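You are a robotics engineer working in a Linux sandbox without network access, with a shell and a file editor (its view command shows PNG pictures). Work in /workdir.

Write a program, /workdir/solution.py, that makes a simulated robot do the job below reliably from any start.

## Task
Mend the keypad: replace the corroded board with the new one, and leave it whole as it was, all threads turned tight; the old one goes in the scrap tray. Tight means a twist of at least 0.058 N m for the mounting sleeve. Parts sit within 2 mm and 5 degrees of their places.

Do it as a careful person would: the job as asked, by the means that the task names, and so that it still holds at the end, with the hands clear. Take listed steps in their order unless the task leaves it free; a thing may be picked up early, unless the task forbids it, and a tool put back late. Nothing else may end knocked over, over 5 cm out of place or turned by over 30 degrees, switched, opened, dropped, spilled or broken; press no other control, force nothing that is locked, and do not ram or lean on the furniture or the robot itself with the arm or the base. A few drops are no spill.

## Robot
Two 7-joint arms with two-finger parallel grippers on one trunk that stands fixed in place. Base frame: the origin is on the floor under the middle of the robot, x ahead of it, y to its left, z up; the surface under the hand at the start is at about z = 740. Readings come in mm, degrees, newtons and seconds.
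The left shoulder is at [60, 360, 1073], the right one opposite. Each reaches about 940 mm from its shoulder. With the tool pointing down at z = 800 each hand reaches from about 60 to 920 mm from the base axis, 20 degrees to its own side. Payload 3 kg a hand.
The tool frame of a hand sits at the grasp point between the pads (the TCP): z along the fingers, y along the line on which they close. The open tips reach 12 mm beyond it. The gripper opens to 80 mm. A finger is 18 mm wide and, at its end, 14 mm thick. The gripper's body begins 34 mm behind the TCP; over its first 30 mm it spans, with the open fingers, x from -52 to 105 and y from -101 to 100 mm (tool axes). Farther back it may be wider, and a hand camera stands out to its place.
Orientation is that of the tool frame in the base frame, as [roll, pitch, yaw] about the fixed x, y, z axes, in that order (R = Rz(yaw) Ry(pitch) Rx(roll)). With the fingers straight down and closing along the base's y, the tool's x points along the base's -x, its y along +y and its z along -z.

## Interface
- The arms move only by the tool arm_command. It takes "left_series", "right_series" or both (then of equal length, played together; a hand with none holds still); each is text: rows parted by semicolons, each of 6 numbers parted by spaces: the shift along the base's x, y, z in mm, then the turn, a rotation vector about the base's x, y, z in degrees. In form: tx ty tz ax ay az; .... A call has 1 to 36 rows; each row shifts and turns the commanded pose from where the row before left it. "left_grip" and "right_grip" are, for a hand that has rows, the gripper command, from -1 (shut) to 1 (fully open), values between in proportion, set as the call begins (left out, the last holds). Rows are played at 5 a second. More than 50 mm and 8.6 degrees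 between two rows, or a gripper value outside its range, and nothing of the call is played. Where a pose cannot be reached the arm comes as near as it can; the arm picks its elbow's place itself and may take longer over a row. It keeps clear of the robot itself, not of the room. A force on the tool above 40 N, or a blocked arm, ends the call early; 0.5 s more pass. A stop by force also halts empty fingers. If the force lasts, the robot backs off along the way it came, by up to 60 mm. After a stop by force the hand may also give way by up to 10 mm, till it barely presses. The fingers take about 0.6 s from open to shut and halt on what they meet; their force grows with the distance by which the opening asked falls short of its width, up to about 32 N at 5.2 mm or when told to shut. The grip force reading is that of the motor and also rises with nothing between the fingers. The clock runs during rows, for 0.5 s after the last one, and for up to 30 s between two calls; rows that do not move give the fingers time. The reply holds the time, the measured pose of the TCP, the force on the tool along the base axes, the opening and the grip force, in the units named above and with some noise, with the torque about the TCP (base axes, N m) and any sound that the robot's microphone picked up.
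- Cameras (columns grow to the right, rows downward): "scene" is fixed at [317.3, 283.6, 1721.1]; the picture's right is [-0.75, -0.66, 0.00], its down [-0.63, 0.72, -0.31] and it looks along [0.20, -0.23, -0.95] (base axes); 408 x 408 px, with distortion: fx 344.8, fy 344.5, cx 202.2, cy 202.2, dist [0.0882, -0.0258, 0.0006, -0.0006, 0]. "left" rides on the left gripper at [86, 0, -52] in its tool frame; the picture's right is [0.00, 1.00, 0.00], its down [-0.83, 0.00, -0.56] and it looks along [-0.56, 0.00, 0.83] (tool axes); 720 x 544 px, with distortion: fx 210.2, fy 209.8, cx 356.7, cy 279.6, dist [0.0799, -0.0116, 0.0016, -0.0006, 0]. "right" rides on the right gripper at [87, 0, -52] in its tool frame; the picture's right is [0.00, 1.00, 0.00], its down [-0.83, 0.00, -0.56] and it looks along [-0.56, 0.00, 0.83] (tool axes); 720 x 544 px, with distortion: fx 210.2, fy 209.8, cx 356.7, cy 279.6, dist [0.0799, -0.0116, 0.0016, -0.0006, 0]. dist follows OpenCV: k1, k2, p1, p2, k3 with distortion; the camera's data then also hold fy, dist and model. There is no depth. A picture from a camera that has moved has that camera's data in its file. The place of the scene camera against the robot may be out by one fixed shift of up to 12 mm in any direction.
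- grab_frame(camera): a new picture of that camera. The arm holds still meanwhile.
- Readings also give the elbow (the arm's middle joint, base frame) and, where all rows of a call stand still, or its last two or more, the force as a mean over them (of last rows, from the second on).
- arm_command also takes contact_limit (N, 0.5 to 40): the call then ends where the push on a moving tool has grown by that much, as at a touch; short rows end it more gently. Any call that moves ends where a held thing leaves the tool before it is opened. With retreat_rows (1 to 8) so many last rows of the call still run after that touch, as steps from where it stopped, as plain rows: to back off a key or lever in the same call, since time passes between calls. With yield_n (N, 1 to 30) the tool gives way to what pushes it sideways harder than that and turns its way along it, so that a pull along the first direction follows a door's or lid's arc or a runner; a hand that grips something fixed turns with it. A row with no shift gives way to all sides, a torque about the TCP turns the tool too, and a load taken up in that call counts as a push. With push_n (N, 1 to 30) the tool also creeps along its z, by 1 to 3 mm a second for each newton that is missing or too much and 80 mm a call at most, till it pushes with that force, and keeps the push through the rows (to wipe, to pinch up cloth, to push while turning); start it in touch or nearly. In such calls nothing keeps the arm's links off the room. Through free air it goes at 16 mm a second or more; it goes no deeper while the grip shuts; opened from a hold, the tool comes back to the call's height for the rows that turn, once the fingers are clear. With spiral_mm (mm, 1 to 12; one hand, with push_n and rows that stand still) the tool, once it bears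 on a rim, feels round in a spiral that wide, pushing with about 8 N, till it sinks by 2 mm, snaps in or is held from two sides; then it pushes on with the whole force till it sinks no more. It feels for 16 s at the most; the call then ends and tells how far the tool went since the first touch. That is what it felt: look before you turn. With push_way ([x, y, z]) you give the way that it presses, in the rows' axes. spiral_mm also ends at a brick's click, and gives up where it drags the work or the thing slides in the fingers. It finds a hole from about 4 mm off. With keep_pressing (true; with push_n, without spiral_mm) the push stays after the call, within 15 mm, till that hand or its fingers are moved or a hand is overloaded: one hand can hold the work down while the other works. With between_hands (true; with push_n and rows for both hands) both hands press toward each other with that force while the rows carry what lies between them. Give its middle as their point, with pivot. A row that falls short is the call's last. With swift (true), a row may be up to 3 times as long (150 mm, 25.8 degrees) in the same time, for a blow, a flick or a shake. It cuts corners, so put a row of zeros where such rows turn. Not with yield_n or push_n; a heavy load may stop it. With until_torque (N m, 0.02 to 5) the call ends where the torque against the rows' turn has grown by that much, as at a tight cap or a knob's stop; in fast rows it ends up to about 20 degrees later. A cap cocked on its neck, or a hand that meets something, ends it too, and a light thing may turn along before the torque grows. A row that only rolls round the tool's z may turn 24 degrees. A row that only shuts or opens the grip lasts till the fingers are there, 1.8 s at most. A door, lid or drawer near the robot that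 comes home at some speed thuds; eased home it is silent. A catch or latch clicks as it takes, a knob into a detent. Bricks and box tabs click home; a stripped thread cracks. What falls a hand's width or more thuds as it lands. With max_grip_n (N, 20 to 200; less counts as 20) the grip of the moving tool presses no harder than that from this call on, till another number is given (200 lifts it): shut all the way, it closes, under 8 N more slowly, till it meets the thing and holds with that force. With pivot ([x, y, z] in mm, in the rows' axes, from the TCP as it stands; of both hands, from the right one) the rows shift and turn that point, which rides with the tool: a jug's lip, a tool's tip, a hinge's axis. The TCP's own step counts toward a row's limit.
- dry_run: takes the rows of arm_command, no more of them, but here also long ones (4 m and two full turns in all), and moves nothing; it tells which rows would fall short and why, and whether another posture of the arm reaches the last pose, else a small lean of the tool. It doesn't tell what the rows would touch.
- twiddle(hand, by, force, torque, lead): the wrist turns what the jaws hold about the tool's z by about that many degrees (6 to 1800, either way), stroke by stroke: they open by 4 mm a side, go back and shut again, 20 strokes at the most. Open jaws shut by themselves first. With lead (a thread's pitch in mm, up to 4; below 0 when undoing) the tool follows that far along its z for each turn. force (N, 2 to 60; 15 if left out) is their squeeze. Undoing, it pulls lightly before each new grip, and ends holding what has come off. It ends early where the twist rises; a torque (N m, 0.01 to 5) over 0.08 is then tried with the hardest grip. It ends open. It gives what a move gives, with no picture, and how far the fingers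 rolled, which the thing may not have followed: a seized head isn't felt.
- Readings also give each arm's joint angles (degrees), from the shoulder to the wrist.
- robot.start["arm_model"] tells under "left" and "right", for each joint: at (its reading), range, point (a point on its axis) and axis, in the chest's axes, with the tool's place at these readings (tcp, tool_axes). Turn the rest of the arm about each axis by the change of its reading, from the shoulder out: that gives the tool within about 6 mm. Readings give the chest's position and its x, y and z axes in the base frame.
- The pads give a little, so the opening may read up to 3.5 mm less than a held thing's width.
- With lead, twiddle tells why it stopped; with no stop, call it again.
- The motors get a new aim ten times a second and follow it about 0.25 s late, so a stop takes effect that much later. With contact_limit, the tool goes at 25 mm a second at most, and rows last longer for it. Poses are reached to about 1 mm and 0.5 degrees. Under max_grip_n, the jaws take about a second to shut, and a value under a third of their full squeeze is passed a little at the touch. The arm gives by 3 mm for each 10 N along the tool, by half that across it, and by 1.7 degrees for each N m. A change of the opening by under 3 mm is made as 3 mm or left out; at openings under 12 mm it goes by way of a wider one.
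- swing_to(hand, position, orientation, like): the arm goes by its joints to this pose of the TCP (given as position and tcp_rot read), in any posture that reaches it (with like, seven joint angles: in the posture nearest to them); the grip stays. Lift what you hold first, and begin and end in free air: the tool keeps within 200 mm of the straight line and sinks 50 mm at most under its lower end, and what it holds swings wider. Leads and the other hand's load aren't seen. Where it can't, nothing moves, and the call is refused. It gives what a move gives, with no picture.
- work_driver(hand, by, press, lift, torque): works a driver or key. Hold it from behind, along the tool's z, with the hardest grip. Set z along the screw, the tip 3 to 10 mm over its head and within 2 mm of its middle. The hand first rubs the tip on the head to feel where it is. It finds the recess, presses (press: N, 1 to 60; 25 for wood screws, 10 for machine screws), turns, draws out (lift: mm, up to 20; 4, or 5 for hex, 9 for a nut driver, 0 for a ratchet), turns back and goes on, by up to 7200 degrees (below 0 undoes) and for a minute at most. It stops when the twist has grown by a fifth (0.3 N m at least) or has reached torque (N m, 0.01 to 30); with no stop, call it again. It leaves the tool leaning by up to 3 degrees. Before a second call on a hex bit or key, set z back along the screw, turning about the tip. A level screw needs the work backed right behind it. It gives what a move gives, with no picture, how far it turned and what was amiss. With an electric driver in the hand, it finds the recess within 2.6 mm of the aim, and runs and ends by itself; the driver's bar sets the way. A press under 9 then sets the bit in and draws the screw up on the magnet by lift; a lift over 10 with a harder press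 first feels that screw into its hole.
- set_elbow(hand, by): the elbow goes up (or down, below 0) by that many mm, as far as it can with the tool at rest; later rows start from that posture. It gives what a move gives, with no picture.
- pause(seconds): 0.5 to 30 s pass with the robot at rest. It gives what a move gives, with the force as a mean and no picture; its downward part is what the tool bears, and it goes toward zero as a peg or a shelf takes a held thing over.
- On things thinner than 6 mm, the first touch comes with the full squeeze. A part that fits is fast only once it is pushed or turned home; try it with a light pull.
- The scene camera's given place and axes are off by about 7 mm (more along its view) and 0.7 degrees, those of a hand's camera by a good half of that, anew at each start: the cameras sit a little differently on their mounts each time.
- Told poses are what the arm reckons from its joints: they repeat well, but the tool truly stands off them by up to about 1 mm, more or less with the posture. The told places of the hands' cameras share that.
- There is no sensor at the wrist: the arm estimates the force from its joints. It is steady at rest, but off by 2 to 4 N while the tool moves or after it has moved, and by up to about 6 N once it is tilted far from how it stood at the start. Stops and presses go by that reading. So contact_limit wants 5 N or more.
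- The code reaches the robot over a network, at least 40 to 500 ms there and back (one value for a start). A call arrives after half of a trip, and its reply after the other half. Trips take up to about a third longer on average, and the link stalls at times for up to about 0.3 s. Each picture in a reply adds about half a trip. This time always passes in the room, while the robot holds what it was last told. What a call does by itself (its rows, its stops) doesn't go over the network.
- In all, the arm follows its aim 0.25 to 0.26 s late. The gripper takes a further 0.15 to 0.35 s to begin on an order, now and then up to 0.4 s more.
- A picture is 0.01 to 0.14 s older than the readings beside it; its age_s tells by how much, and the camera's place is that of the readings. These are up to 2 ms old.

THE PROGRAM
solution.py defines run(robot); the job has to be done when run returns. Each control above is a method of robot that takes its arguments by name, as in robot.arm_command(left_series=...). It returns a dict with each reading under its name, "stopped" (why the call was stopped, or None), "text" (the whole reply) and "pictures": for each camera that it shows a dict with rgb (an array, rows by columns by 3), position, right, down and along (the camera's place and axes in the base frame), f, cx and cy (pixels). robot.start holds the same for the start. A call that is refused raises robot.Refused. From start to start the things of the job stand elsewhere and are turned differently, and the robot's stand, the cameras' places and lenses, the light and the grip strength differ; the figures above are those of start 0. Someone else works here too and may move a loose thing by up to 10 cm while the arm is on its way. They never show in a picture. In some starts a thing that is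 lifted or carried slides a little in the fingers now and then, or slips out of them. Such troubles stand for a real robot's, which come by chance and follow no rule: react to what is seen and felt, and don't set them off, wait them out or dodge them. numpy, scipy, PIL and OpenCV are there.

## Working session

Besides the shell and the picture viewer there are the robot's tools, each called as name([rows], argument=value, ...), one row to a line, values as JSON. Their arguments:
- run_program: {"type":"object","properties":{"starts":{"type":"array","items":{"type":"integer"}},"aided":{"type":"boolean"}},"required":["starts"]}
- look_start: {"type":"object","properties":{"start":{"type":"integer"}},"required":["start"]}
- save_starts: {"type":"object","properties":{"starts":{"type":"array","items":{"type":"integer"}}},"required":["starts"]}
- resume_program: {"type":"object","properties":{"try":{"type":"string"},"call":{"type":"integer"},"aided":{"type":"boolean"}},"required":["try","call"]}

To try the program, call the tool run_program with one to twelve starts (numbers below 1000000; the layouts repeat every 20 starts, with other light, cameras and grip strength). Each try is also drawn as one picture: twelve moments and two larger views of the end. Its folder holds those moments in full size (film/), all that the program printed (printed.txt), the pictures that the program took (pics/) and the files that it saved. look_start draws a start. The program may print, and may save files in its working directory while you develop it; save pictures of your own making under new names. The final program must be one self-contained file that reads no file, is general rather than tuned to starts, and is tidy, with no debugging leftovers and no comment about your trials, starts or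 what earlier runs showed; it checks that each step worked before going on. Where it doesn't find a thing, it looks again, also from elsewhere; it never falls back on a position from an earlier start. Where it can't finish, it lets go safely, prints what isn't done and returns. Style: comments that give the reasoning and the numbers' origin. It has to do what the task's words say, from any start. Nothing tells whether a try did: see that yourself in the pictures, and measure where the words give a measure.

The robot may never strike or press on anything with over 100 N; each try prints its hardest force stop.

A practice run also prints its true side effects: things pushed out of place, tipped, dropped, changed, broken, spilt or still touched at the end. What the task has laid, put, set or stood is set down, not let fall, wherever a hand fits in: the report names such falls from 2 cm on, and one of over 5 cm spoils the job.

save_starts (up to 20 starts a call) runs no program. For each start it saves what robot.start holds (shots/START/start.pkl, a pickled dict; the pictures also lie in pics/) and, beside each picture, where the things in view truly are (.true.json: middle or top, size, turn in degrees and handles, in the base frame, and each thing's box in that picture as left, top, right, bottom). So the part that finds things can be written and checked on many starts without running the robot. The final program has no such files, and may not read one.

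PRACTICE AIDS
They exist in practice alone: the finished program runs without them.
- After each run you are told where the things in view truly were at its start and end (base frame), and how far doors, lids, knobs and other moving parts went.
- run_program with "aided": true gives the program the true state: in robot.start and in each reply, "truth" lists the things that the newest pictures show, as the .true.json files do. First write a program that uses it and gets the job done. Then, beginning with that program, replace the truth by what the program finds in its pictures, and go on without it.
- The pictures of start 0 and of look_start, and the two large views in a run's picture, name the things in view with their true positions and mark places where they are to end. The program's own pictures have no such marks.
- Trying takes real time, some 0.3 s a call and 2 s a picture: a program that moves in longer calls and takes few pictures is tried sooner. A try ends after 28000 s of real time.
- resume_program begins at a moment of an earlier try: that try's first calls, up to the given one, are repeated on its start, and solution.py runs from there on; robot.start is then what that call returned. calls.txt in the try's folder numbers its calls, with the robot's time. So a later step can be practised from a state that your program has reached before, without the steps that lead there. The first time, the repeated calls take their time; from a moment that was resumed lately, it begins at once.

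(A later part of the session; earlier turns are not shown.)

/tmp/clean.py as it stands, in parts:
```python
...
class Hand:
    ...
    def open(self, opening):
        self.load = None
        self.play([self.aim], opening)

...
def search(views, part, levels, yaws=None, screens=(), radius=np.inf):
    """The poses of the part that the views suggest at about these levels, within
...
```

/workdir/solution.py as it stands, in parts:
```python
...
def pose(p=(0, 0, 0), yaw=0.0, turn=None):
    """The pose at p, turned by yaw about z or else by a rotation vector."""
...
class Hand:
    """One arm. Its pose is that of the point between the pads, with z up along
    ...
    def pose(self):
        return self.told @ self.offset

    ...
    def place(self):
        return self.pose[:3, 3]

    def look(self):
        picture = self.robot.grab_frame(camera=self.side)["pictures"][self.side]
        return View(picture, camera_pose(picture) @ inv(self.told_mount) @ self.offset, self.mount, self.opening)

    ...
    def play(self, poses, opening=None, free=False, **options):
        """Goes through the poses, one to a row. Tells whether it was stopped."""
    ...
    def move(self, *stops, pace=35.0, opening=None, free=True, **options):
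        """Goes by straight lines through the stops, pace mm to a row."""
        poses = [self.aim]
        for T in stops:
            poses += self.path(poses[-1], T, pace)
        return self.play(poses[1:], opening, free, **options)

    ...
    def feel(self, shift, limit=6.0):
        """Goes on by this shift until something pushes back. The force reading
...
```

```bash
cd /workdir && grep -E "unclip|clip<|snap" runs/036_start62/log.txt | sed -e 's/<fetch<park//; s/<remove_retainer//' | cut -c1-250; cat > dev/peek.py <<'E'
def run(robot):
    s=robot.start
    print(s['time'],'R',s['right_position'],s['right_tcp_rot'],s['right_wrist_force'],s['right_moment'],s['right_gripper_width'],'L',s['left_position'],s['left_wrist_force'],[l for l in s['text'].split('\n') if not l.startswith(('left_','right_','chest','time'))])
E
```

```text
107 t348 move<unclip l r19 {'left_grip': 0.4} [546.6, 196.8, 797.7] y-90.1 w 55.6 g 0.0 F [1.6, -0.8, 2.3] J [-11, 27, -103] [('L', [546.6, 196.8, 797.7], [1.6, -0.8, 2.3])]
108 t351 move<feel<unclip<fetch l r8 {'contact_limit': 6.0} [546.5, 196.9, 782.9] y-90.1 w 55.6 g 0.0 F [0.5, -1.1, 3.0] J [-16, 30, -98] ["stopped in row 7 (left hand): changed by as much as was asked; the commanded pose now lies on the row's line, 
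109 t354 unclip l r8 {'push_n': 30, 'push_way': [-0.001, -0.42, -0.91], 'keep_pressing': True} [547.8, 195.6, 782.2] y-90.4 w 55.5 g 0.1 F [-8.6, 6.2, 30.8] J [-18, 32, -95] [('L', [547.8, 195.6, 782.2], [-8.6, 6.2, 30.8])]
110 look 31 unclip r
111 t355 move<settle<grip<unclip r r1  [544.9, 101.4, 786.1] y89.9 w 28.3 g 0.0 F [-0.4, -0.4, -0.1] J [30, 14, -36] [('L', [547.9, 195.6, 782.2], [-8.7, 6.1, 30.6])]
112 t356 move<settle<grip<unclip r r1  [544.0, 101.3, 785.1] y89.9 w 28.3 g 0.1 F [-0.4, -0.7, 0.0] J [30, 14, -36] [('L', [547.9, 195.6, 782.2], [-8.6, 6.1, 30.5])]
113 t358 move<feel<grip<unclip r r5 {'contact_limit': 7} [544.2, 101.2, 772.5] y89.9 w 28.3 g 0.1 F [-0.1, -0.4, 0.9] J [31, 14, -36] [('L', [547.9, 195.5, 782.2], [-8.6, 6.2, 30.7])]
114 t359 shut<grip<unclip<fetch r r1 {'max_grip_n': 200, 'right_grip': -1.0} [544.3, 101.2, 772.3] y89.9 w 21.2 g 30.9 F [2.0, -0.5, 0.9] J [31, 14, -36] [('L', [547.9, 195.5, 782.2], [-8.8, 5.9, 30.6])]
115 t360 move<unclip r r1  [544.3, 101.2, 772.3] y89.9 w 21.2 g 31.1 F [2.9, -0.1, -1.1] J [31, 14, -36] [('L', [547.9, 195.5, 782.2], [-8.7, 6.1, 30.8])]
116 t361 move<unclip r r1  [544.3, 101.2, 772.3] y89.9 w 21.2 g 31.1 F [4.4, 1.3, -5.1] J [31, 14, -36] [('L', [547.9, 195.5, 782.2], [-8.9, 6.0, 31.0])]
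117 t362 move<unclip r r1  [544.3, 101.2, 772.3] y89.9 w 21.2 g 30.6 F [5.2, 2.4, -7.2] J [31, 14, -36] [('L', [547.9, 195.5, 782.2], [-9.0, 5.9, 31.3])]
118 t364 move<unclip r r1  [543.9, 101.1, 778.1] y89.9 w 21.2 g 30.6 F [0.0, -0.1, -0.4] J [30, 14, -36] ['heard: pop', ('L', [547.9, 195.5, 782.2], [-8.3, 5.8, 30.2])]
119 t369 move<unclip l r21  [415.9, 545.4, 880.2] y0.3 w 55.6 g 0.2 F [2.6, -0.1, 0.8] J [-43, 16, -30] [('L', [415.9, 545.4, 880.2], [2.6, -0.1, 0.8])]
200 t502 move<clip<mount<fit_retainer r r1  [544.0, 103.8, 778.5] y93.5 w 21.1 g 31.5 F [-2.1, 1.6, 4.0] J [31, 16, -34] 
201 t503 move<clip<mount<fit_retainer r r1  [544.2, 103.7, 778.4] y93.2 w 21.1 g 30.9 F [-2.5, 0.2, 5.5] J [31, 16, -34] 
202 t504 move<clip<mount<fit_retainer r r1  [544.4, 103.8, 778.3] y93.2 w 21.1 g 30.7 F [-3.1, 0.0, 7.1] J [31, 16, -34] 
203 t505 move<clip<mount<fit_retainer r r1  [544.5, 103.9, 778.1] y93.1 w 21.1 g 31.2 F [-3.9, -1.2, 10.0] J [31, 16, -34] 
204 t506 move<clip<mount<fit_retainer r r1  [544.4, 103.8, 778.0] y93.2 w 21.1 g 31.3 F [-4.9, -1.3, 10.1] J [30, 16, -34] 
205 t507 move<clip<mount<fit_retainer r r1  [544.5, 103.8, 777.7] y93.3 w 21.1 g 30.9 F [-5.5, -1.5, 11.2] J [30, 16, -34] 
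206 t508 move<clip<mount<fit_retainer r r1  [544.6, 103.7, 777.5] y93.4 w 21.1 g 30.8 F [-6.9, -1.6, 14.0] J [30, 17, -34] 
207 t509 move<clip<mount<fit_retainer r r1  [544.9, 103.7, 777.3] y93.4 w 21.1 g 30.8 F [-8.0, -2.8, 16.5] J [30, 17, -34] 
208 t510 move<clip<mount<fit_retainer r r1  [544.9, 103.7, 777.1] y93.3 w 21.1 g 30.4 F [-8.7, -3.3, 17.5] J [30, 17, -34] 
209 t511 move<clip<mount<fit_retainer r r1  [544.9, 103.8, 777.1] y93.3 w 21.1 g 30.9 F [-9.1, -3.8, 19.4] J [30, 17, -34] 
210 t512 move<clip<mount<fit_retainer r r1  [544.9, 103.7, 776.9] y93.4 w 21.1 g 31.0 F [-9.5, -5.4, 20.4] J [29, 17, -34] 
211 t513 move<clip<mount<fit_retainer r r1  [544.9, 103.7, 776.9] y93.4 w 21.1 g 31.4 F [-10.1, -5.6, 21.8] J [29, 17, -34] 
212 t514 move<clip<mount<fit_retainer r r1  [544.9, 103.7, 775.9] y93.5 w 21.1 g 30.9 F [-8.8, -5.9, 22.0] J [29, 17, -35] 
213 t515 move<clip<mount<fit_retainer r r1  [544.6, 104.2, 775.5] y93.4 w 21.1 g 30.7 F [-9.0, -5.3, 21.7] J [29, 17, -34] 
214 t516 move<clip<mount<fit_retainer r r1  [544.6, 104.2, 775.0] y93.3 w 21.1 g 30.4 F [-9.9, -6.0, 23.2] J [29, 17, -35] 
215 t518 move<clip<mount<fit_retainer r r1  [544.5, 104.2, 774.8] y93.4 w 21.1 g 31.5 F [-9.1, -5.8, 24.5] J [29, 17, -35] 
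216 t518 move<clip<mount<fit_retainer r r1  [544.5, 104.2, 774.7] y93.4 w 21.1 g 30.8 F [-8.1, -6.1, 27.2] J [29, 18, -35] 
217 t520 move<clip<mount<fit_retainer r r1  [544.5, 104.3, 774.6] y93.3 w 21.1 g 31.2 F [-8.7, -5.5, 27.4] J [29, 18, -35] 
218 t521 move<clip<mount<fit_retainer r r1  [544.5, 104.4, 774.5] y93.3 w 21.1 g 31.0 F [-9.4, -6.3, 28.7] J [28, 18, -35] 
219 t522 move<clip<mount<fit_retainer r r1  [544.5, 104.4, 774.4] y93.4 w 21.1 g 31.1 F [-10.7, -7.0, 30.5] J [28, 18, -35] 
220 t523 move<clip<mount<fit_retainer r r1  [544.5, 104.2, 775.2] y93.3 w 21.1 g 31.3 F [-1.9, 0.4, 2.6] J [28, 18, -35] 
221 t525 open<let_go<clip<mount r r1 {'right_grip': -0.3} [544.5, 104.2, 775.3] y93.3 w 27.9 g 0.0 F [0.5, 0.6, 0.1] J [28, 18, -35] 
222 t526 move<let_go<clip<mount r r2  [544.1, 104.0, 802.3] y93.3 w 27.9 g 0.0 F [-0.1, -0.8, -0.3] J [27, 19, -36] 
227 t535 move<unclip<fetch<mount l r19 {'left_grip': 0.4} [547.7, 197.8, 797.7] y-90.1 w 56.2 g 0.0 F [1.6, -0.2, 1.1] J [-22, 35, -92] [('L', [547.7, 197.8, 797.7], [1.6, -0.2, 1.1])]
228 t538 move<feel<unclip<fetch l r8 {'contact_limit': 6.0} [548.2, 197.3, 782.8] y-90.1 w 56.2 g 0.1 F [1.7, -0.8, 2.9] J [-21, 34, -93] ["stopped in row 7 (left hand): changed by as much as was asked; the commanded pose now lies on the row's line, 
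229 t540 unclip<fetch<mount<fit_retainer l r8 {'push_n': 30, 'push_way': [-0.001, -0.42, -0.91], 'keep_pressing': True} [548.0, 197.0, 782.1] y-90.3 w 56.0 g 0.1 F [-6.3, 7.7, 26.0] J [-20, 33, -92] [('L', [548.0, 197.0, 782.1], [-6.3, 7.7, 26.0])]
230 look 53 unclip<fetch<mount<fit_retainer r
231 t542 move<settle<grip<unclip r r1  [544.6, 101.5, 786.2] y89.8 w 27.9 g 0.0 F [-0.9, -0.8, 0.3] J [27, 19, -34] [('L', [548.0, 197.0, 782.1], [-7.4, 7.7, 28.9])]
232 t543 move<feel<grip<unclip r r5 {'contact_limit': 7} [544.5, 101.7, 773.4] y89.8 w 27.9 g 0.1 F [0.1, 0.4, 1.1] J [27, 18, -34] [('L', [548.0, 196.9, 782.1], [-7.4, 7.1, 28.8])]
233 t545 shut<grip<unclip<fetch r r1 {'max_grip_n': 200, 'right_grip': -1.0} [544.1, 101.6, 773.8] y89.8 w 21.2 g 31.2 F [0.1, 0.1, 1.1] J [27, 18, -34] [('L', [548.0, 196.8, 782.1], [-7.1, 7.2, 28.7])]
234 t546 move<unclip<fetch<mount r r1  [544.7, 101.7, 774.2] y89.7 w 21.2 g 31.5 F [-1.3, 0.0, 0.8] J [27, 18, -34] [('L', [548.0, 196.8, 782.1], [-7.3, 7.1, 28.7])]
235 t547 move<unclip<fetch<mount r r1  [544.1, 101.3, 776.0] y89.8 w 21.2 g 31.0 F [0.6, -0.4, 0.5] J [27, 18, -34] [('L', [548.0, 196.7, 782.1], [-7.3, 7.0, 28.9])]
236 t548 move<unclip<fetch<mount r r1  [544.5, 101.7, 777.1] y89.7 w 21.2 g 30.6 F [-1.8, -0.5, 0.0] J [27, 18, -34] [('L', [548.0, 196.7, 782.1], [-7.2, 7.6, 28.7])]
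237 t553 move<unclip<fetch<mount l r21  [417.7, 544.9, 879.9] y0.0 w 56.2 g 0.0 F [0.3, -0.3, 0.8] J [-46, 20, -31] [('L', [417.7, 544.9, 879.9], [0.3, -0.3, 0.8])]
248 t566 move<clip<mount<fit_retainer r r1  [544.3, 101.3, 773.9] y89.9 w 21.2 g 30.5 F [0.6, 1.4, 2.9] J [27, 18, -34] 
249 t567 move<clip<mount<fit_retainer r r1  [544.6, 101.3, 773.8] y89.9 w 21.2 g 31.4 F [-1.5, 0.2, 5.4] J [26, 19, -34] 
250 t568 move<clip<mount<fit_retainer r r1  [544.6, 101.4, 773.7] y89.9 w 21.2 g 30.8 F [-3.0, -0.8, 7.5] J [26, 19, -34] 
251 t569 move<clip<mount<fit_retainer r r1  [544.7, 101.4, 773.6] y90.0 w 21.2 g 31.2 F [-3.8, -1.2, 9.2] J [26, 19, -34] 
252 t570 move<clip<mount<fit_retainer r r1  [544.7, 101.3, 773.5] y90.0 w 21.2 g 31.0 F [-2.9, -0.4, 10.3] J [26, 19, -35] 
253 t571 move<clip<mount<fit_retainer r r1  [544.5, 101.2, 773.2] y90.0 w 21.2 g 31.0 F [-3.8, -2.0, 12.2] J [26, 19, -35] 
254 t572 move<clip<mount<fit_retainer r r1  [544.5, 101.2, 773.0] y90.1 w 21.2 g 30.9 F [-3.2, -1.3, 12.5] J [26, 19, -35] 
255 t573 move<clip<mount<fit_retainer r r1  [544.5, 101.4, 772.7] y90.1 w 21.2 g 31.6 F [-3.6, -1.8, 13.6] J [26, 19, -35] 
256 t574 move<clip<mount<fit_retainer r r1  [544.6, 101.6, 772.3] y90.1 w 21.2 g 30.9 F [-4.3, -3.1, 16.4] J [25, 19, -35] 
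257 t575 move<clip<mount<fit_retainer r r1  [544.6, 101.5, 772.2] y90.1 w 21.2 g 31.0 F [-5.9, -3.7, 18.5] J [25, 20, -35] 
258 t576 move<clip<mount<fit_retainer r r1  [544.3, 101.4, 771.8] y90.2 w 21.2 g 31.1 F [-7.7, -4.1, 20.3] J [25, 20, -35] ['heard: snap']
259 t577 move<clip<mount<fit_retainer r r1  [544.3, 101.4, 772.0] y90.2 w 21.2 g 31.1 F [-1.3, -0.7, 1.8] J [25, 20, -35] 
```

```bash
cd /workdir && cp dev/peek.py solution.py
```

```text
(no output)
```

resume_program(try="035_start62", call=110, aided=true)

```text
start 62: the program ran to its end; ended at 353 s after 0 calls; force stops 1, the hardest at 40 N; side effects: keypad housing is still touched; keypad retainer is still touched; picture: runs/037_start62/film.png
truly, at the start (base frame, mm): new board middle [611.0, -145.0, 759.0], turned -61.0 degrees; panel back plate middle [545.0, 150.0, 776.0], turned -90.0 degrees; mounting sleeve middle [545.0, 262.0, 784.0], turned -90.0 degrees; mounting sleeve middle [545.0, 18.0, 784.0], turned -90.0 degrees; scrap tray top [535.0, 440.0, 743.0], turned -90.0 degrees; keypad leaflet middle [730.0, 213.0, 873.0], turned -95.0 degrees; scrap tray middle [535.0, 440.0, 754.0], turned -90.0 degrees; returned keypad panel middle [545.0, 150.0, 766.0], turned -90.0 degrees; spares rest middle [585.0, -122.0, 746.0], turned -95.0 degrees
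truly, at the end (base frame, mm): new board middle [611.0, -145.0, 759.0], turned -61.0 degrees; panel back plate middle [432.0, 224.0, 748.0], turned -90.0 degrees; board retainer middle [545.0, 80.0, 762.0], turned -90.0 degrees; mounting sleeve middle [358.0, 308.0, 755.0], turned -90.0 degrees; mounting sleeve middle [359.0, 240.0, 755.0], turned 90.0 degrees; corroded board middle [545.0, 80.0, 761.0], turned -90.0 degrees; scrap tray top [535.0, 440.0, 743.0], turned -90.0 degrees; returned keypad panel middle [545.0, 150.0, 766.0], turned -90.0 degrees; keypad leaflet middle [730.0, 213.0, 873.0], turned -95.0 degrees; spares rest middle [585.0, -122.0, 746.0], turned -95.0 degrees; scrap tray middle [535.0, 440.0, 754.0], turned -90.0 degrees
353.0 R [544.3, 101.1, 772.3] [-180.0, -0.3, -90.1] [-1.2, -0.9, 0.6] [0.21, -0.15, 0.22] 21.2 L [547.4, 195.7, 782.7] [-0.1, -2.2, 4.6] ["right joints allow a turn about the tool's z of: [10.0, -190.0]", 'stops so far: 1, the hardest at 40 N']
```

resume_program(try="035_start62", call=114, aided=true)

```text
start 62: the program ran to its end; ended at 357 s after 0 calls; force stops 0; side effects: keypad housing is still touched; keypad retainer is still touched; picture: runs/038_start62/film.png
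truly, at the start (base frame, mm): new board middle [611.0, -145.0, 759.0], turned -61.0 degrees; panel back plate middle [545.0, 150.0, 776.0], turned -90.0 degrees; mounting sleeve middle [545.0, 262.0, 784.0], turned -90.0 degrees; mounting sleeve middle [545.0, 18.0, 784.0], turned -90.0 degrees; scrap tray top [535.0, 440.0, 743.0], turned -90.0 degrees; keypad leaflet middle [730.0, 213.0, 873.0], turned -95.0 degrees; scrap tray middle [535.0, 440.0, 754.0], turned -90.0 degrees; returned keypad panel middle [545.0, 150.0, 766.0], turned -90.0 degrees; spares rest middle [585.0, -122.0, 746.0], turned -95.0 degrees
truly, at the end (base frame, mm): new board middle [611.0, -145.0, 759.0], turned -61.0 degrees; panel back plate middle [432.0, 224.0, 748.0], turned -90.0 degrees; board retainer middle [545.0, 80.0, 765.0], turned -90.0 degrees; mounting sleeve middle [358.0, 308.0, 755.0], turned -90.0 degrees; mounting sleeve middle [359.0, 240.0, 755.0], turned 90.0 degrees; corroded board middle [545.0, 80.0, 764.0], turned -90.0 degrees; scrap tray top [535.0, 440.0, 743.0], turned -90.0 degrees; returned keypad panel middle [546.0, 150.0, 768.0], turned -90.0 degrees; keypad leaflet middle [730.0, 213.0, 873.0], turned -95.0 degrees; spares rest middle [585.0, -122.0, 746.0], turned -95.0 degrees; scrap tray middle [535.0, 440.0, 754.0], turned -90.0 degrees
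357.1 R [544.2, 101.3, 775.2] [180.0, -0.5, -90.1] [0.4, 0.5, -7.4] [0.14, -0.17, 0.21] 21.2 L [547.4, 196.0, 784.0] [-2.4, -0.8, 7.6] ["right joints allow a turn about the tool's z of: [0.0, -190.0]", 'stops so far: 1, the hardest at 40 N']
```

resume_program(try="035_start62", call=115, aided=true)

```text
start 62: the program ran to its end; ended at 358 s after 0 calls; force stops 0; side effects: keypad housing is still touched; keypad retainer is still touched; picture: runs/039_start62/film.png
truly, at the start (base frame, mm): new board middle [611.0, -145.0, 759.0], turned -61.0 degrees; panel back plate middle [545.0, 150.0, 776.0], turned -90.0 degrees; mounting sleeve middle [545.0, 262.0, 784.0], turned -90.0 degrees; mounting sleeve middle [545.0, 18.0, 784.0], turned -90.0 degrees; scrap tray top [535.0, 440.0, 743.0], turned -90.0 degrees; keypad leaflet middle [730.0, 213.0, 873.0], turned -95.0 degrees; scrap tray middle [535.0, 440.0, 754.0], turned -90.0 degrees; returned keypad panel middle [545.0, 150.0, 766.0], turned -90.0 degrees; spares rest middle [585.0, -122.0, 746.0], turned -95.0 degrees
truly, at the end (base frame, mm): new board middle [611.0, -145.0, 759.0], turned -61.0 degrees; panel back plate middle [432.0, 224.0, 748.0], turned -90.0 degrees; board retainer middle [546.0, 80.0, 767.0], turned -90.0 degrees; mounting sleeve middle [358.0, 308.0, 755.0], turned -90.0 degrees; mounting sleeve middle [359.0, 240.0, 755.0], turned 90.0 degrees; corroded board middle [545.0, 80.0, 766.0], turned -90.0 degrees; scrap tray top [535.0, 440.0, 743.0], turned -90.0 degrees; returned keypad panel middle [546.0, 150.0, 769.0], turned -90.0 degrees; keypad leaflet middle [730.0, 213.0, 873.0], turned -95.0 degrees; spares rest middle [585.0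, -122.0, 746.0], turned -95.0 degrees; scrap tray middle [535.0, 440.0, 754.0], turned -90.0 degrees
358.2 R [544.2, 101.4, 776.8] [180.0, -0.5, -90.1] [1.0, 0.5, -7.6] [0.21, -0.07, 0.16] 21.2 L [547.4, 196.1, 784.7] [-3.0, -0.6, 9.5] ["right joints allow a turn about the tool's z of: [0.0, -190.0]", 'stops so far: 1, the hardest at 40 N']
```

resume_program(try="035_start62", call=105, aided=true)

```text
start 62: the program ran to its end; ended at 347 s after 0 calls; force stops 0; side effects: keypad housing is still touched; picture: runs/040_start62/film.png
truly, at the start (base frame, mm): new board middle [611.0, -145.0, 759.0], turned -61.0 degrees; panel back plate middle [545.0, 150.0, 776.0], turned -90.0 degrees; mounting sleeve middle [545.0, 262.0, 784.0], turned -90.0 degrees; mounting sleeve middle [545.0, 18.0, 784.0], turned -90.0 degrees; scrap tray top [535.0, 440.0, 743.0], turned -90.0 degrees; keypad leaflet middle [730.0, 213.0, 873.0], turned -95.0 degrees; scrap tray middle [535.0, 440.0, 754.0], turned -90.0 degrees; returned keypad panel middle [545.0, 150.0, 766.0], turned -90.0 degrees; spares rest middle [585.0, -122.0, 746.0], turned -95.0 degrees
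truly, at the end (base frame, mm): new board middle [611.0, -145.0, 759.0], turned -61.0 degrees; panel back plate middle [432.0, 224.0, 748.0], turned -90.0 degrees; board retainer middle [545.0, 80.0, 762.0], turned -90.0 degrees; mounting sleeve middle [358.0, 308.0, 755.0], turned -90.0 degrees; mounting sleeve middle [359.0, 240.0, 755.0], turned 90.0 degrees; corroded board middle [545.0, 81.0, 761.0], turned -90.0 degrees; scrap tray top [535.0, 440.0, 743.0], turned -90.0 degrees; returned keypad panel middle [545.0, 150.0, 766.0], turned -90.0 degrees; keypad leaflet middle [730.0, 213.0, 873.0], turned -95.0 degrees; spares rest middle [585.0, -122.0, 746.0], turned -95.0 degrees; scrap tray middle [535.0, 440.0, 754.0], turned -90.0 degrees
346.9 R [544.7, 101.3, 799.9] [180.0, -0.3, -90.2] [-0.6, 1.0, 0.6] [-0.01, -0.03, 0.01] 28.3 L [546.5, 197.2, 782.9] [2.4, -0.7, 1.7] ["left joints allow a turn about the tool's z of: [170.0, 0.0]", "stopped in row 8 (left hand): the force on the tool changed by as much as was asked; the commanded pose now lies on the row's line, as far along as the tool got"]
```

resume_program(try="035_start62", call=106, aided=true)

```text
start 62: the program ran to its end; ended at 348 s after 0 calls; force stops 1, the hardest at 40 N; side effects: keypad housing is still touched; picture: runs/041_start62/film.png
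truly, at the start (base frame, mm): new board middle [611.0, -145.0, 759.0], turned -61.0 degrees; panel back plate middle [545.0, 150.0, 776.0], turned -90.0 degrees; mounting sleeve middle [545.0, 262.0, 784.0], turned -90.0 degrees; mounting sleeve middle [545.0, 18.0, 784.0], turned -90.0 degrees; scrap tray top [535.0, 440.0, 743.0], turned -90.0 degrees; keypad leaflet middle [730.0, 213.0, 873.0], turned -95.0 degrees; scrap tray middle [535.0, 440.0, 754.0], turned -90.0 degrees; returned keypad panel middle [545.0, 150.0, 766.0], turned -90.0 degrees; spares rest middle [585.0, -122.0, 746.0], turned -95.0 degrees
truly, at the end (base frame, mm): new board middle [611.0, -145.0, 759.0], turned -61.0 degrees; panel back plate middle [432.0, 224.0, 748.0], turned -90.0 degrees; board retainer middle [545.0, 80.0, 762.0], turned -90.0 degrees; mounting sleeve middle [358.0, 308.0, 755.0], turned -90.0 degrees; mounting sleeve middle [359.0, 240.0, 755.0], turned 90.0 degrees; corroded board middle [545.0, 80.0, 761.0], turned -90.0 degrees; scrap tray top [535.0, 440.0, 743.0], turned -90.0 degrees; returned keypad panel middle [545.0, 150.0, 766.0], turned -90.0 degrees; keypad leaflet middle [730.0, 213.0, 873.0], turned -95.0 degrees; spares rest middle [585.0, -122.0, 746.0], turned -95.0 degrees; scrap tray middle [535.0, 440.0, 754.0], turned -90.0 degrees
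348.3 R [544.8, 101.4, 799.9] [-180.0, -0.3, -90.2] [-0.3, -0.1, -0.6] [0.08, 0.02, 0.02] 28.3 L [547.1, 195.3, 782.8] [0.4, -0.8, 4.6] ["left joints allow a turn about the tool's z of: [170.0, 0.0]", 'stops so far: 1, the hardest at 40 N', 'stopped in row 3 (left hand): the force on the tool passed its limit at 40 N (the readings are from after the stop); the commanded pose is now the measured one']
```

```bash
cd /workdir && python - <<'E'
import glob,re,ast,numpy as np
for f in sorted(glob.glob('runs/0[1-3]*/log.txt')):
    L=[l for l in open(f) if 'unclip' in l and "('L'," in l]
    groups=[]
    for l in L:
        if 'keep_pressing' in l: groups.append([l])
        elif groups: groups[-1].append(l)
    for g in groups[:1]:
        pf=lambda l:np.array(ast.literal_eval(re.search(r' F (\[.*?\])',l).group(1)))
        lz=lambda l:ast.literal_eval(re.search(r"\('L', (\[.*?\]), (\[.*?\])",l).group(1))[2]
        lf=lambda l:np.array(ast.literal_eval(re.search(r"\('L', (\[.*?\]), (\[.*?\])",l).group(2)))
        pulls=[]
        for l in g:
            if re.search(r' move<unclip\S* r ',l): pulls.append(l)
            elif pulls: break
        if not pulls: print(f,'no pulls'); continue
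        print(f[5:16],'press',pf(g[0]),'|%.0f|'%np.linalg.norm(pf(g[0])),'stop' if 'stopped' in g[0] else '','Lmin %.0f'%min(lf(l)[2] for l in pulls),'n',len(pulls),'pull %.0f'%-min(pf(l)[2] for l in pulls),'pop' if any('pop' in l for l in pulls) else 'NOPOP','Lrise max %.1f end %.1f'%(max(lz(l) for l in pulls)-lz(g[0]),lz(pulls[-1])-lz(g[0])))
E
```

```text
012_start0/ press [-12.5  14.2  26.2] |32|  Lmin 26 n 4 pull 6 pop Lrise max 0.0 end 0.0
012_start1/ press [-12.4  15.2  25.8] |32|  Lmin 25 n 5 pull 2 NOPOP Lrise max 0.0 end 0.0
012_start12 press [-9.6 13.8 27. ] |32|  Lmin 26 n 2 pull 5 pop Lrise max 0.0 end 0.0
012_start2/ press [-8.3 11.5 27.2] |31|  Lmin 26 n 4 pull 6 pop Lrise max 0.0 end 0.0
012_start3/ press [-9.6 12.1 27.8] |32|  Lmin 28 n 5 pull 3 NOPOP Lrise max 0.0 end 0.0
runs/012_start5/log.txt no pulls
013_start3/ press [-8.9 12.9 26.5] |31|  Lmin 27 n 5 pull 11 pop Lrise max 0.0 end 0.0
014_start0/ press [-8.9 12.1 26.9] |31|  Lmin 27 n 4 pull 10 pop Lrise max 0.0 end 0.0
014_start1/ press [-12.   11.5  27.7] |32|  Lmin 28 n 6 pull 14 pop Lrise max 0.0 end 0.0
014_start10 press [-5.4 12.5 26.3] |30|  Lmin 27 n 3 pull -0 NOPOP Lrise max 0.0 end 0.0
runs/014_start11/log.txt no pulls
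014_start12 press [-11.2  14.4  25.3] |31|  Lmin 25 n 4 pull 7 pop Lrise max 0.1 end -0.1
014_start2/ press [-7.9  9.6 27.7] |30|  Lmin 27 n 4 pull 7 pop Lrise max 0.0 end 0.0
014_start4/ press [-9.3 14.7 25.2] |31|  Lmin 25 n 3 pull 2 NOPOP Lrise max 0.0 end 0.0
014_start5/ press [-10.3  12.6  25.4] |30|  Lmin 26 n 6 pull 11 pop Lrise max 0.0 end -0.1
014_start6/ press [-11.1  14.8  26.4] |32|  Lmin 26 n 4 pull 7 pop Lrise max 0.0 end 0.0
014_start7/ press [-10.7  11.7  27.4] |32|  Lmin 28 n 3 pull 5 pop Lrise max 0.0 end -0.1
014_start8/ press [-9.2 13.2 27.4] |32|  Lmin 26 n 4 pull 8 pop Lrise max 0.0 end 0.0
014_start9/ press [-8.9  8.7 28.6] |31|  Lmin 28 n 5 pull 12 pop Lrise max 0.0 end 0.0
017_start20 press [-11.3  13.5  27.4] |33|  Lmin 27 n 3 pull 7 pop Lrise max 0.1 end 0.0
017_start21 press [-9.9 12.4 27.1] |31|  Lmin 26 n 4 pull 9 pop Lrise max 0.0 end 0.0
017_start22 press [-8.8 12.7 28.3] |32|  Lmin 28 n 3 pull 2 NOPOP Lrise max 0.0 end 0.0
017_start25 press [-11.5  16.2  25.2] |32|  Lmin 24 n 3 pull 1 NOPOP Lrise max 0.0 end 0.0
017_start33 press [-11.   13.8  26.4] |32|  Lmin 26 n 4 pull 6 pop Lrise max 0.0 end 0.0
017_start35 press [-11.   13.8  27.6] |33|  Lmin 26 n 3 pull 7 pop Lrise max 0.1 end 0.1
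017_start36 press [-4.  12.4 26.5] |30|  Lmin 27 n 4 pull 10 pop Lrise max -0.1 end -0.1
017_start37 press [-7.8 11.4 27.6] |31|  Lmin 28 n 4 pull 8 pop Lrise max 0.0 end 0.0
017_start38 press [-10.9  11.3  26.5] |31|  Lmin 28 n 6 pull 11 pop Lrise max -0.1 end -0.2
017_start39 press [-13.9  12.3  28.5] |34|  Lmin 28 n 5 pull 14 pop Lrise max 0.0 end 0.0
025_start1/ press [-10.2  12.8  26.7] |31|  Lmin 27 n 4 pull 4 NOPOP Lrise max 0.0 end 0.0
025_start2/ press [-6.6 12.3 26.9] |30|  Lmin 27 n 4 pull 10 pop Lrise max 0.0 end 0.0
025_start3/ press [-8.7 12.4 28.3] |32|  Lmin 28 n 3 pull 2 NOPOP Lrise max 0.0 end 0.0
025_start4/ press [-13.1  14.7  26.3] |33|  Lmin 26 n 5 pull 11 pop Lrise max 0.0 end 0.0
031_start11 press [-4.8 12.5 28.7] |32|  Lmin 29 n 3 pull 6 pop Lrise max 0.0 end 0.0
031_start12 press [-11.2  17.4  25.4] |33|  Lmin 25 n 3 pull 6 pop Lrise max 0.0 end 0.0
031_start5/ press [-11.6  11.7  28.5] |33|  Lmin 28 n 6 pull 10 pop Lrise max 0.1 end 0.1
031_start6/ press [-9.2 12.1 27.3] |31|  Lmin 27 n 3 pull 8 pop Lrise max 0.0 end 0.0
031_start7/ press [-8.1 15.5 25.7] |31|  Lmin 25 n 3 pull 5 pop Lrise max 0.1 end 0.1
031_start8/ press [-9.2 14.  26.2] |31|  Lmin 26 n 5 pull 13 pop Lrise max 0.0 end 0.0
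031_start9/ press [-9.6 13.1 28.2] |33|  Lmin 28 n 6 pull 13 pop Lrise max 0.1 end 0.1
032_start0/ press [-10.7  10.4  28. ] |32|  Lmin 27 n 4 pull 10 pop Lrise max 0.0 end 0.0
032_start13 press [-8.3 11.1 27.6] |31|  Lmin 28 n 5 pull 12 pop Lrise max 0.0 end 0.0
032_start14 press [-12.6  14.8  26.2] |33|  Lmin 26 n 4 pull 5 pop Lrise max 0.0 end 0.0
032_start15 press [-11.4  10.   27.9] |32|  Lmin 28 n 4 pull 10 pop Lrise max 0.0 end 0.0
032_start16 press [-3.1 10.8 26.6] |29|  Lmin 27 n 4 pull 10 pop Lrise max 0.0 end 0.0
032_start17 press [-9.1 11.  28.2] |32|  Lmin 28 n 3 pull 4 NOPOP Lrise max 0.0 end -0.1
032_start18 press [-11.2  12.8  29.3] |34|  Lmin 28 n 3 pull 2 NOPOP Lrise max 0.0 end 0.0
032_start19 press [-10.2  14.   26.3] |31|  Lmin 26 n 5 pull 12 pop Lrise max 0.0 end 0.0
034_start42 press [-9.2 11.4 28.4] |32|  Lmin 28 n 4 pull 10 pop Lrise max 0.1 end 0.1
034_start43 press [-9.2 10.8 27.8] |31|  Lmin 27 n 3 pull 5 pop Lrise max 0.0 end 0.0
034_start44 press [-10.9  14.5  27.5] |33|  Lmin 27 n 4 pull 7 pop Lrise max 0.0 end 0.0
034_start48 press [-8.5 12.1 26.9] |31|  Lmin 27 n 3 pull 3 NOPOP Lrise max 0.0 end -0.1
034_start50 press [-4.6 13.3 28.6] |32|  Lmin 29 n 5 pull 11 pop Lrise max 0.0 end 0.0
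034_start52 press [-7.8 14.2 25.9] |31|  Lmin 25 n 3 pull 6 pop Lrise max 0.0 end 0.0
034_start53 press [-9.  13.2 26.9] |31|  Lmin 27 n 5 pull 12 pop Lrise max 0.1 end 0.1
034_start54 press [-12.2  16.4  27.7] |34|  Lmin 26 n 3 pull 4 pop Lrise max 0.2 end 0.2
034_start55 press [-8.7 12.2 26.7] |31|  Lmin 26 n 5 pull 9 pop Lrise max -0.1 end -0.1
034_start56 press [-7.1 11.4 26.7] |30|  Lmin 26 n 4 pull 10 pop Lrise max 0.0 end 0.0
034_start58 press [-9.  11.9 26.8] |31|  Lmin 26 n 3 pull 8 pop Lrise max 0.0 end 0.0
034_start59 press [-9.4 13.2 25.9] |31|  Lmin 26 n 6 pull 14 pop Lrise max 0.0 end -0.1
036_start62 press [-8.6  6.2 30.8] |33|  Lmin 30 n 4 pull 7 pop Lrise max 0.0 end 0.0
```

```bash
cd /workdir && cat > dev/p1.py <<'E'
def run(robot):
    left,right=Hand(robot,'left'),Hand(robot,'right')
    way=np.array([0,-0.42,-0.91])
    def say(t): print(t,left.reply['time'],left.place.round(1),left.force,'%.1f'%(-left.force@way),left.reply['stopped'])
    say('start')
    for n in (10,18,25,30):
        left.play([left.aim]*4,push_n=n,push_way=way.tolist(),keep_pressing=True); say(n)
    right.play([right.aim]*10); print('later',right.reply['left_position'],right.reply['left_wrist_force'])
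    left.move(left.pose@pose((0,0,10))); say('off')
    left.feel((0,0,-22)); say('touch')
    for _ in range(8):
        missing=30+left.force@way
        if missing<2: break
        left.move(pose(way*missing/5)@left.aim,free=False); say('row')
    right.play([right.aim]*20); print('later',right.reply['left_position'],right.reply['left_wrist_force'])
    right.look(); robot.pause(seconds=5)
    right.play([right.aim]*2,30); print('later',right.reply['left_position'],right.reply['left_wrist_force'])
E
cat src/10* src/20* src/30* src/40* dev/p1.py > solution.py
```

```text
(no output)
```

resume_program(try="035_start62", call=105, aided=true)

```text
start 62: the program crashed; ended at 347 s after 0 calls; force stops 0; side effects: keypad housing is still touched; picture: runs/042_start62/film.png
truly, at the start (base frame, mm): new board middle [611.0, -145.0, 759.0], turned -61.0 degrees; panel back plate middle [545.0, 150.0, 776.0], turned -90.0 degrees; mounting sleeve middle [545.0, 262.0, 784.0], turned -90.0 degrees; mounting sleeve middle [545.0, 18.0, 784.0], turned -90.0 degrees; scrap tray top [535.0, 440.0, 743.0], turned -90.0 degrees; keypad leaflet middle [730.0, 213.0, 873.0], turned -95.0 degrees; scrap tray middle [535.0, 440.0, 754.0], turned -90.0 degrees; returned keypad panel middle [545.0, 150.0, 766.0], turned -90.0 degrees; spares rest middle [585.0, -122.0, 746.0], turned -95.0 degrees
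truly, at the end (base frame, mm): new board middle [611.0, -145.0, 759.0], turned -61.0 degrees; panel back plate middle [432.0, 224.0, 748.0], turned -90.0 degrees; board retainer middle [545.0, 80.0, 762.0], turned -90.0 degrees; mounting sleeve middle [358.0, 308.0, 755.0], turned -90.0 degrees; mounting sleeve middle [359.0, 240.0, 755.0], turned 90.0 degrees; corroded board middle [545.0, 81.0, 761.0], turned -90.0 degrees; scrap tray top [535.0, 440.0, 743.0], turned -90.0 degrees; returned keypad panel middle [545.0, 150.0, 766.0], turned -90.0 degrees; keypad leaflet middle [730.0, 213.0, 873.0], turned -95.0 degrees; spares rest middle [585.0, -122.0, 746.0], turned -95.0 degrees; scrap tray middle [535.0, 440.0, 754.0], turned -90.0 degrees
Traceback (most recent call last):
  File "solution.py", line 814, in run
    left,right=Hand(robot,'left'),Hand(robot,'right')
               ~~~~^^^^^^^^^^^^^^
  File "solution.py", line 629, in __init__
    self.told_mount = inv(self.pose) @ camera_pose(robot.start["pictures"][side])
                                                   ~~~~~~~~~~~~~~~~~~~~~~~^^^^^^
KeyError: 'left'
```

```bash
cd /workdir && sed -i "s/    left,right=Hand(robot,'left'),Hand(robot,'right')/    robot.start['pictures']={s:robot.grab_frame(camera=s)['pictures'][s] for s in('left','right')}\n&/" dev/p1.py && cat src/10* src/20* src/30* src/40* dev/p1.py > solution.py
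```

```text
(no output)
```

resume_program(try="035_start62", call=105, aided=true)

```text
start 62: the program ran to its end; ended at 378 s after 19 calls; force stops 0; side effects: keypad housing is still touched; picture: runs/043_start62/film.png
truly, at the start (base frame, mm): new board middle [611.0, -145.0, 759.0], turned -61.0 degrees; panel back plate middle [545.0, 150.0, 776.0], turned -90.0 degrees; mounting sleeve middle [545.0, 262.0, 784.0], turned -90.0 degrees; mounting sleeve middle [545.0, 18.0, 784.0], turned -90.0 degrees; scrap tray top [535.0, 440.0, 743.0], turned -90.0 degrees; keypad leaflet middle [730.0, 213.0, 873.0], turned -95.0 degrees; scrap tray middle [535.0, 440.0, 754.0], turned -90.0 degrees; returned keypad panel middle [545.0, 150.0, 766.0], turned -90.0 degrees; spares rest middle [585.0, -122.0, 746.0], turned -95.0 degrees
truly, at the end (base frame, mm): new board middle [611.0, -145.0, 759.0], turned -61.0 degrees; panel back plate middle [432.0, 224.0, 748.0], turned -90.0 degrees; board retainer middle [545.0, 79.0, 762.0], turned -90.0 degrees; mounting sleeve middle [358.0, 308.0, 755.0], turned -90.0 degrees; mounting sleeve middle [359.0, 240.0, 755.0], turned 90.0 degrees; corroded board middle [545.0, 80.0, 761.0], turned -90.0 degrees; scrap tray top [535.0, 440.0, 743.0], turned -90.0 degrees; returned keypad panel middle [545.0, 149.0, 766.0], turned -90.0 degrees; keypad leaflet middle [730.0, 213.0, 873.0], turned -95.0 degrees; spares rest middle [585.0, -122.0, 746.0], turned -95.0 degrees; scrap tray middle [535.0, 440.0, 754.0], turned -90.0 degrees
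start 346.9 [546.5 197.2 782.9] [ 2.4 -0.7  1.7] 1.3 stopped in row 8 (left hand): the force on the tool changed by as much as was asked; the commanded pose now lies on the row's line, as far along as the tool got
10 349.4 [546.8 196.6 782.5] [1.3 1.1 7.9] 7.7 None
18 351.0 [547.  196.3 782.3] [-1.2  3.9 16.3] 16.5 None
25 352.6 [547.3 196.2 782.1] [-5.3  6.1 26.2] 26.4 None
30 354.3 [547.4 196.  782.1] [-7.5  7.8 28.8] 29.5 None
later [547.4, 196.0, 782.1] [-7.5, 7.8, 28.9]
off 358.1 [547.2 195.8 782.5] [2.1 0.  6.7] 6.1 None
touch 359.5 [547.2 195.8 782.6] [2.2 0.1 1.7] 1.6 stopped in row 2 (left hand): the force on the tool changed by as much as was asked; the commanded pose now lies on the row's line, as far along as the tool got
row 360.5 [546.5 195.2 781.9] [-2.8  6.1 11.1] 12.7 None
row 361.5 [546.5 195.2 781.4] [-5.4  9.2 19.4] 21.5 None
row 362.5 [546.5 195.1 781.3] [-8.4 11.4 22.9] 25.6 None
row 363.6 [546.5 195.1 781.2] [-8.9 11.5 25.4] 27.9 None
row 364.6 [546.5 195.1 781.2] [-8.9 11.1 25.6] 28.0 None
row 365.6 [546.5 195.1 781.2] [-7.  12.4 25.5] 28.4 None
later [546.6, 195.0, 781.2] [-7.1, 11.9, 25.5]
later [546.6, 194.9, 781.2] [-6.5, 11.8, 25.4]
```

```bash
cd /workdir && awk '/===== put back the retainer/{f=1} f' runs/036_start62/log.txt | grep -v "clip<mount" | head -42 | cut -c1-240; cat t30.py; cat dv.py
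```

```text
===== put back the retainer 184
185 t477 move<travel<approach<fetch r r1  [544.6, 79.2, 827.9] y0.3 w 28.2 g 0.1 F [0.0, -1.1, 0.7] J [39, 3, 44] 
186 t480 move<travel<approach<fetch r r12 {'right_grip': -0.3} [350.9, 170.6, 828.2] y90.0 w 28.2 g 0.0 F [0.8, 0.2, 0.7] J [39, 23, -15] 
187 t483 move<travel<approach<fetch r r9 {'contact_limit': 12} [351.4, 170.7, 783.4] y89.8 w 28.2 g 0.1 F [-0.3, 0.2, 1.3] J [40, 20, -13] 
188 look 49 approach<fetch<mount<fit_retainer r
   ## recognise retainer exp [353.38 147.82 740.27] y-0.13 t[-0.  0.] got [353.48 147.78 740.11] y-0.21 t[-0.  0.] q0.92 T([352.0, 148.0, 745.0], 0.0, 0)
189 t484 move<settle<grip<fetch r r1  [350.8, 170.7, 768.2] y89.8 w 28.2 g 0.0 F [0.8, -0.3, 0.9] J [41, 19, -13] 
190 t486 move<feel<grip<fetch r r5 {'contact_limit': 7} [351.4, 170.8, 755.4] y89.8 w 28.2 g 0.0 F [-0.6, -0.3, 1.5] J [42, 19, -12] 
191 t488 shut<grip<fetch<mount r r1 {'max_grip_n': 200, 'right_grip': -1.0} [351.3, 170.9, 755.4] y89.8 w 21.2 g 31.3 F [0.1, -0.2, 0.9] J [42, 18, -12] 
192 t490 move<feel<fetch<mount r r6 {'contact_limit': 15} [350.5, 170.9, 773.3] y89.8 w 21.2 g 30.8 F [0.6, -0.7, -0.7] J [42, 19, -12] 
193 t491 move<fetch<mount<fit_retainer r r2  [351.5, 170.9, 799.8] y89.7 w 21.2 g 30.6 F [1.2, -1.1, 1.0] J [40, 21, -14] 
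194 look 50 check_hold<_check_hold<fetch<mount r
   ## hold retainer was [-24.36  -2.   -15.29] y-90.00 t[0. 0.] now [-23.5   -1.89 -15.28] y-90.27 t[-0.4 -0.2] true-est [-0.5  1.8  0.2] yaw 1 tilt 0
195 t496 move<carry<insert<mount r r20  [543.9, 101.2, 794.3] y89.9 w 21.1 g 30.9 F [0.6, -1.6, 0.8] J [27, 19, -34] 
196 look 51 check_hold<_check_hold<insert<mount r
   ## hold retainer was [-23.5   -1.89 -15.28] y-90.27 t[-0.4 -0.2] now [-21.63  -0.14 -22.99] y-93.73 t[-7.9 -0.4] true-est [-1.   1.6 -0.6] yaw -0 tilt 8
   ## track_panel True [547.17 149.64 739.84] y-0.13 t[ 0. -0.] q0.97
197 t498 move<settle<insert<mount r r2  [543.6, 102.3, 789.4] y93.2 w 21.1 g 31.2 F [-0.6, -0.9, 0.3] J [31, 16, -34] 
198 t499 move<settle<insert<mount r r1  [544.7, 103.0, 789.4] y93.7 w 21.1 g 30.8 F [-0.7, -1.2, 0.3] J [31, 16, -34] 
199 t501 move<feel<insert<mount r r6 {'contact_limit': 6.0} [544.0, 103.8, 778.6] y93.6 w 21.1 g 31.2 F [-1.4, 1.8, 2.0] J [31, 16, -34] ["stopped in row 6 (right hand): changed by as much as was asked; the commanded pose now lies on the ro
223 t527 move<let_go<put_aside<attempt r r2  [544.2, 104.2, 830.2] y93.3 w 27.9 g 0.0 F [1.0, -1.6, -0.4] J [27, 20, -36] 
===== put back the retainer 223
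224 t528 move<travel<approach<fetch r r1 {'right_grip': -0.3} [544.4, 102.5, 827.9] y89.8 w 27.9 g 0.1 F [0.8, 0.1, 1.5] J [26, 20, -35] 
225 t530 move<travel<approach<fetch r r6 {'contact_limit': 12} [544.9, 101.9, 799.3] y89.8 w 27.9 g 0.1 F [0.7, -0.6, 0.6] J [26, 19, -34] 
226 look 52 approach<fetch<mount<fit_retainer r
   ## recognise retainer exp [547.01  79.64 756.84] y-0.13 t[0. 0.] got [547.05  78.91 758.29] y-0.19 t[0. 0.] q0.93 T([546.0, 80.0, 763.0], 0.0, 0)
227 t535 move<unclip<fetch<mount l r19 {'left_grip': 0.4} [547.7, 197.8, 797.7] y-90.1 w 56.2 g 0.0 F [1.6, -0.2, 1.1] J [-22, 35, -92] [('L', [547.7, 197.8, 797.7], [1.6, -0.2, 1.1])]
228 t538 move<feel<unclip<fetch l r8 {'contact_limit': 6.0} [548.2, 197.3, 782.8] y-90.1 w 56.2 g 0.1 F [1.7, -0.8, 2.9] J [-21, 34, -93] ["stopped in row 7 (left hand): changed by as much as was asked; the commanded pose now lies on the ro
229 t540 unclip<fetch<mount<fit_retainer l r8 {'push_n': 30, 'push_way': [-0.001, -0.42, -0.91], 'keep_pressing': True} [548.0, 197.0, 782.1] y-90.3 w 56.0 g 0.1 F [-6.3, 7.7, 26.0] J [-20, 33, -92] [('L', [548.0, 197.0, 782.1], [-6.3, 7.7,
230 look 53 unclip<fetch<mount<fit_retainer r
   ## recognise retainer exp [547.05  78.91 758.29] y-0.19 t[0. 0.] got [547.1   78.89 758.32] y-0.23 t[0. 0.] q0.89 T([546.0, 80.0, 763.0], 0.0, 0)
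231 t542 move<settle<grip<unclip r r1  [544.6, 101.5, 786.2] y89.8 w 27.9 g 0.0 F [-0.9, -0.8, 0.3] J [27, 19, -34] [('L', [548.0, 197.0, 782.1], [-7.4, 7.7, 28.9])]
232 t543 move<feel<grip<unclip r r5 {'contact_limit': 7} [544.5, 101.7, 773.4] y89.8 w 27.9 g 0.1 F [0.1, 0.4, 1.1] J [27, 18, -34] [('L', [548.0, 196.9, 782.1], [-7.4, 7.1, 28.8])]
233 t545 shut<grip<unclip<fetch r r1 {'max_grip_n': 200, 'right_grip': -1.0} [544.1, 101.6, 773.8] y89.8 w 21.2 g 31.2 F [0.1, 0.1, 1.1] J [27, 18, -34] [('L', [548.0, 196.8, 782.1], [-7.1, 7.2, 28.7])]
234 t546 move<unclip<fetch<mount r r1  [544.7, 101.7, 774.2] y89.7 w 21.2 g 31.5 F [-1.3, 0.0, 0.8] J [27, 18, -34] [('L', [548.0, 196.8, 782.1], [-7.3, 7.1, 28.7])]
235 t547 move<unclip<fetch<mount r r1  [544.1, 101.3, 776.0] y89.8 w 21.2 g 31.0 F [0.6, -0.4, 0.5] J [27, 18, -34] [('L', [548.0, 196.7, 782.1], [-7.3, 7.0, 28.9])]
236 t548 move<unclip<fetch<mount r r1  [544.5, 101.7, 777.1] y89.7 w 21.2 g 30.6 F [-1.8, -0.5, 0.0] J [27, 18, -34] [('L', [548.0, 196.7, 782.1], [-7.2, 7.6, 28.7])]
237 t553 move<unclip<fetch<mount l r21  [417.7, 544.9, 879.9] y0.0 w 56.2 g 0.0 F [0.3, -0.3, 0.8] J [-46, 20, -31] [('L', [417.7, 544.9, 879.9], [0.3, -0.3, 0.8])]
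238 t555 move<feel<fetch<mount r r6 {'contact_limit': 15} [544.9, 101.5, 795.6] y89.8 w 21.2 g 31.0 F [-0.7, 0.0, 0.3] J [26, 19, -34] 
239 t556 move<fetch<mount<fit_retainer r r1  [544.6, 101.5, 808.5] y89.8 w 21.2 g 31.3 F [-0.1, -1.2, 0.1] J [26, 20, -34] 
240 look 54 check_hold<_check_hold<fetch<mount r
   ## hold retainer was [-23.94  -2.   -15.47] y-90.00 t[0. 0.] now [-22.58  -2.17 -15.51] y-89.92 t[-0.1  0. ] true-est [-1.1  1.1 -0.2] yaw 0 tilt 0
from dv import *
run=sys.argv[1]; V=views_of(run); ims=[]
for k in map(int,sys.argv[2:]):
    ims.append(np.clip(mk(V[k]).image,0,255).astype(np.uint8))
ims+=[0*ims[0]]*(len(ims)%2)
Image.fromarray(np.vstack([np.hstack(ims[i:i+2]) for i in range(0,len(ims),2)])).save('tmp_a.png')
import glob, json, pickle, os, time, sys
_src=''.join(open(f).read() for f in sorted(glob.glob('/workdir/src/*.py')))
exec(compile(_src,'solution_src','exec'))
from PIL import Image
from geo import load, save
np.set_printoptions(precision=2,suppress=True,linewidth=160)
class FakeRobot:
    def __init__(s,start): s.start=start; s.next=None
    def grab_frame(s,camera): return dict(pictures={camera:s.next})
def view_of(hand,pic,w):
    hand.robot.next=pic; hand.opening=w; return hand.look()
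def draw(view,items,z=4,pad=15,box=None,reach=2):
    ms=[Match(view,it[0],it[1],reach,*it[2:]) for it in items]
    if box is None:
        P=np.vstack([m.pixel for m in ms]) if sum(m.count for m in ms) else np.array([[0,0],[700,500]])
        box=(max(0,int(P[:,0].min())-pad),max(0,int(P[:,1].min())-pad),min(720,int(P[:,0].max())+pad),min(544,int(P[:,1].max())+pad))
    l,t,r,b=box
    im=cv2.resize(np.clip(view.image[t:b,l:r],0,255).astype(np.uint8),None,fx=z,fy=z,interpolation=cv2.INTER_CUBIC)
    for m in ms:
        for p,o,w in zip(m.pixel,m.off,m.weight):
            q=((p-(l,t)+0.5)*z-0.5)
            cv2.circle(im,(int(round(q[0])),int(round(q[1]))),1,(0,255,255) if abs(o)<0.9 and w>0.3 else (255,0,255),-1)
    return im
def ortho(view,T,x0,x1,y0,y1,z,s=6,grid=10,gain=1):
    xs=np.arange(x1,x0,-1/s); ys=np.arange(y1,y0,-1/s)
    X,Y=np.meshgrid(xs,ys,indexing='ij'); P=apply(T,np.stack([X,Y,np.full(X.shape,z)],-1))
    im=view.sample(view.project(P)); im=np.clip(255*(np.maximum(im,0)/255)**(1/gain),0,255).astype(np.uint8)
    for x in np.arange(np.ceil(x0/grid)*grid,x1,grid):
        r=int(round((x1-x)*s)); cv2.putText(im,'%d'%x,(2,r+4),0,0.4,(255,255,0),1)
        for y in np.arange(np.ceil(y0/grid)*grid,y1,grid): cv2.circle(im,(int(round((y1-y)*s)),r),1,(0,255,255),-1)
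    for y in np.arange(np.ceil(y0/grid)*grid,y1,grid):
        k=int(round((y1-y)*s)); cv2.putText(im,'%d'%y,(k-10,12),0,0.4,(255,255,0),1)
    return im
def show(T): return '%s yaw %.2f tilt %s'%(T[:3,3],yaw_of(T),np.degrees(T[:2,2]).round(1))
def views_of(run):
    V=pickle.load(open(f'/workdir/runs/{run}/views.pkl','rb'))
    J={f[:-5]:np.array(json.load(open(f))['position']) for f in sorted(glob.glob(f'/workdir/runs/{run}/pics/*.json')) if not f.endswith('true.json') and 'scene' not in f}
    used=set()
    for e in V:
        c=[f for f,p in J.items() if np.abs(p-e['at']).max()<0.06 and f not in used and e['side'] in f.split('/')[-1]]
        e['file']=c[0] if c else None; used.add(e['file'])
    return V
def mk(e):
    v=View(load(e['file']),e['hand'],e['mount'],e['w']); v.info=e; return v
```

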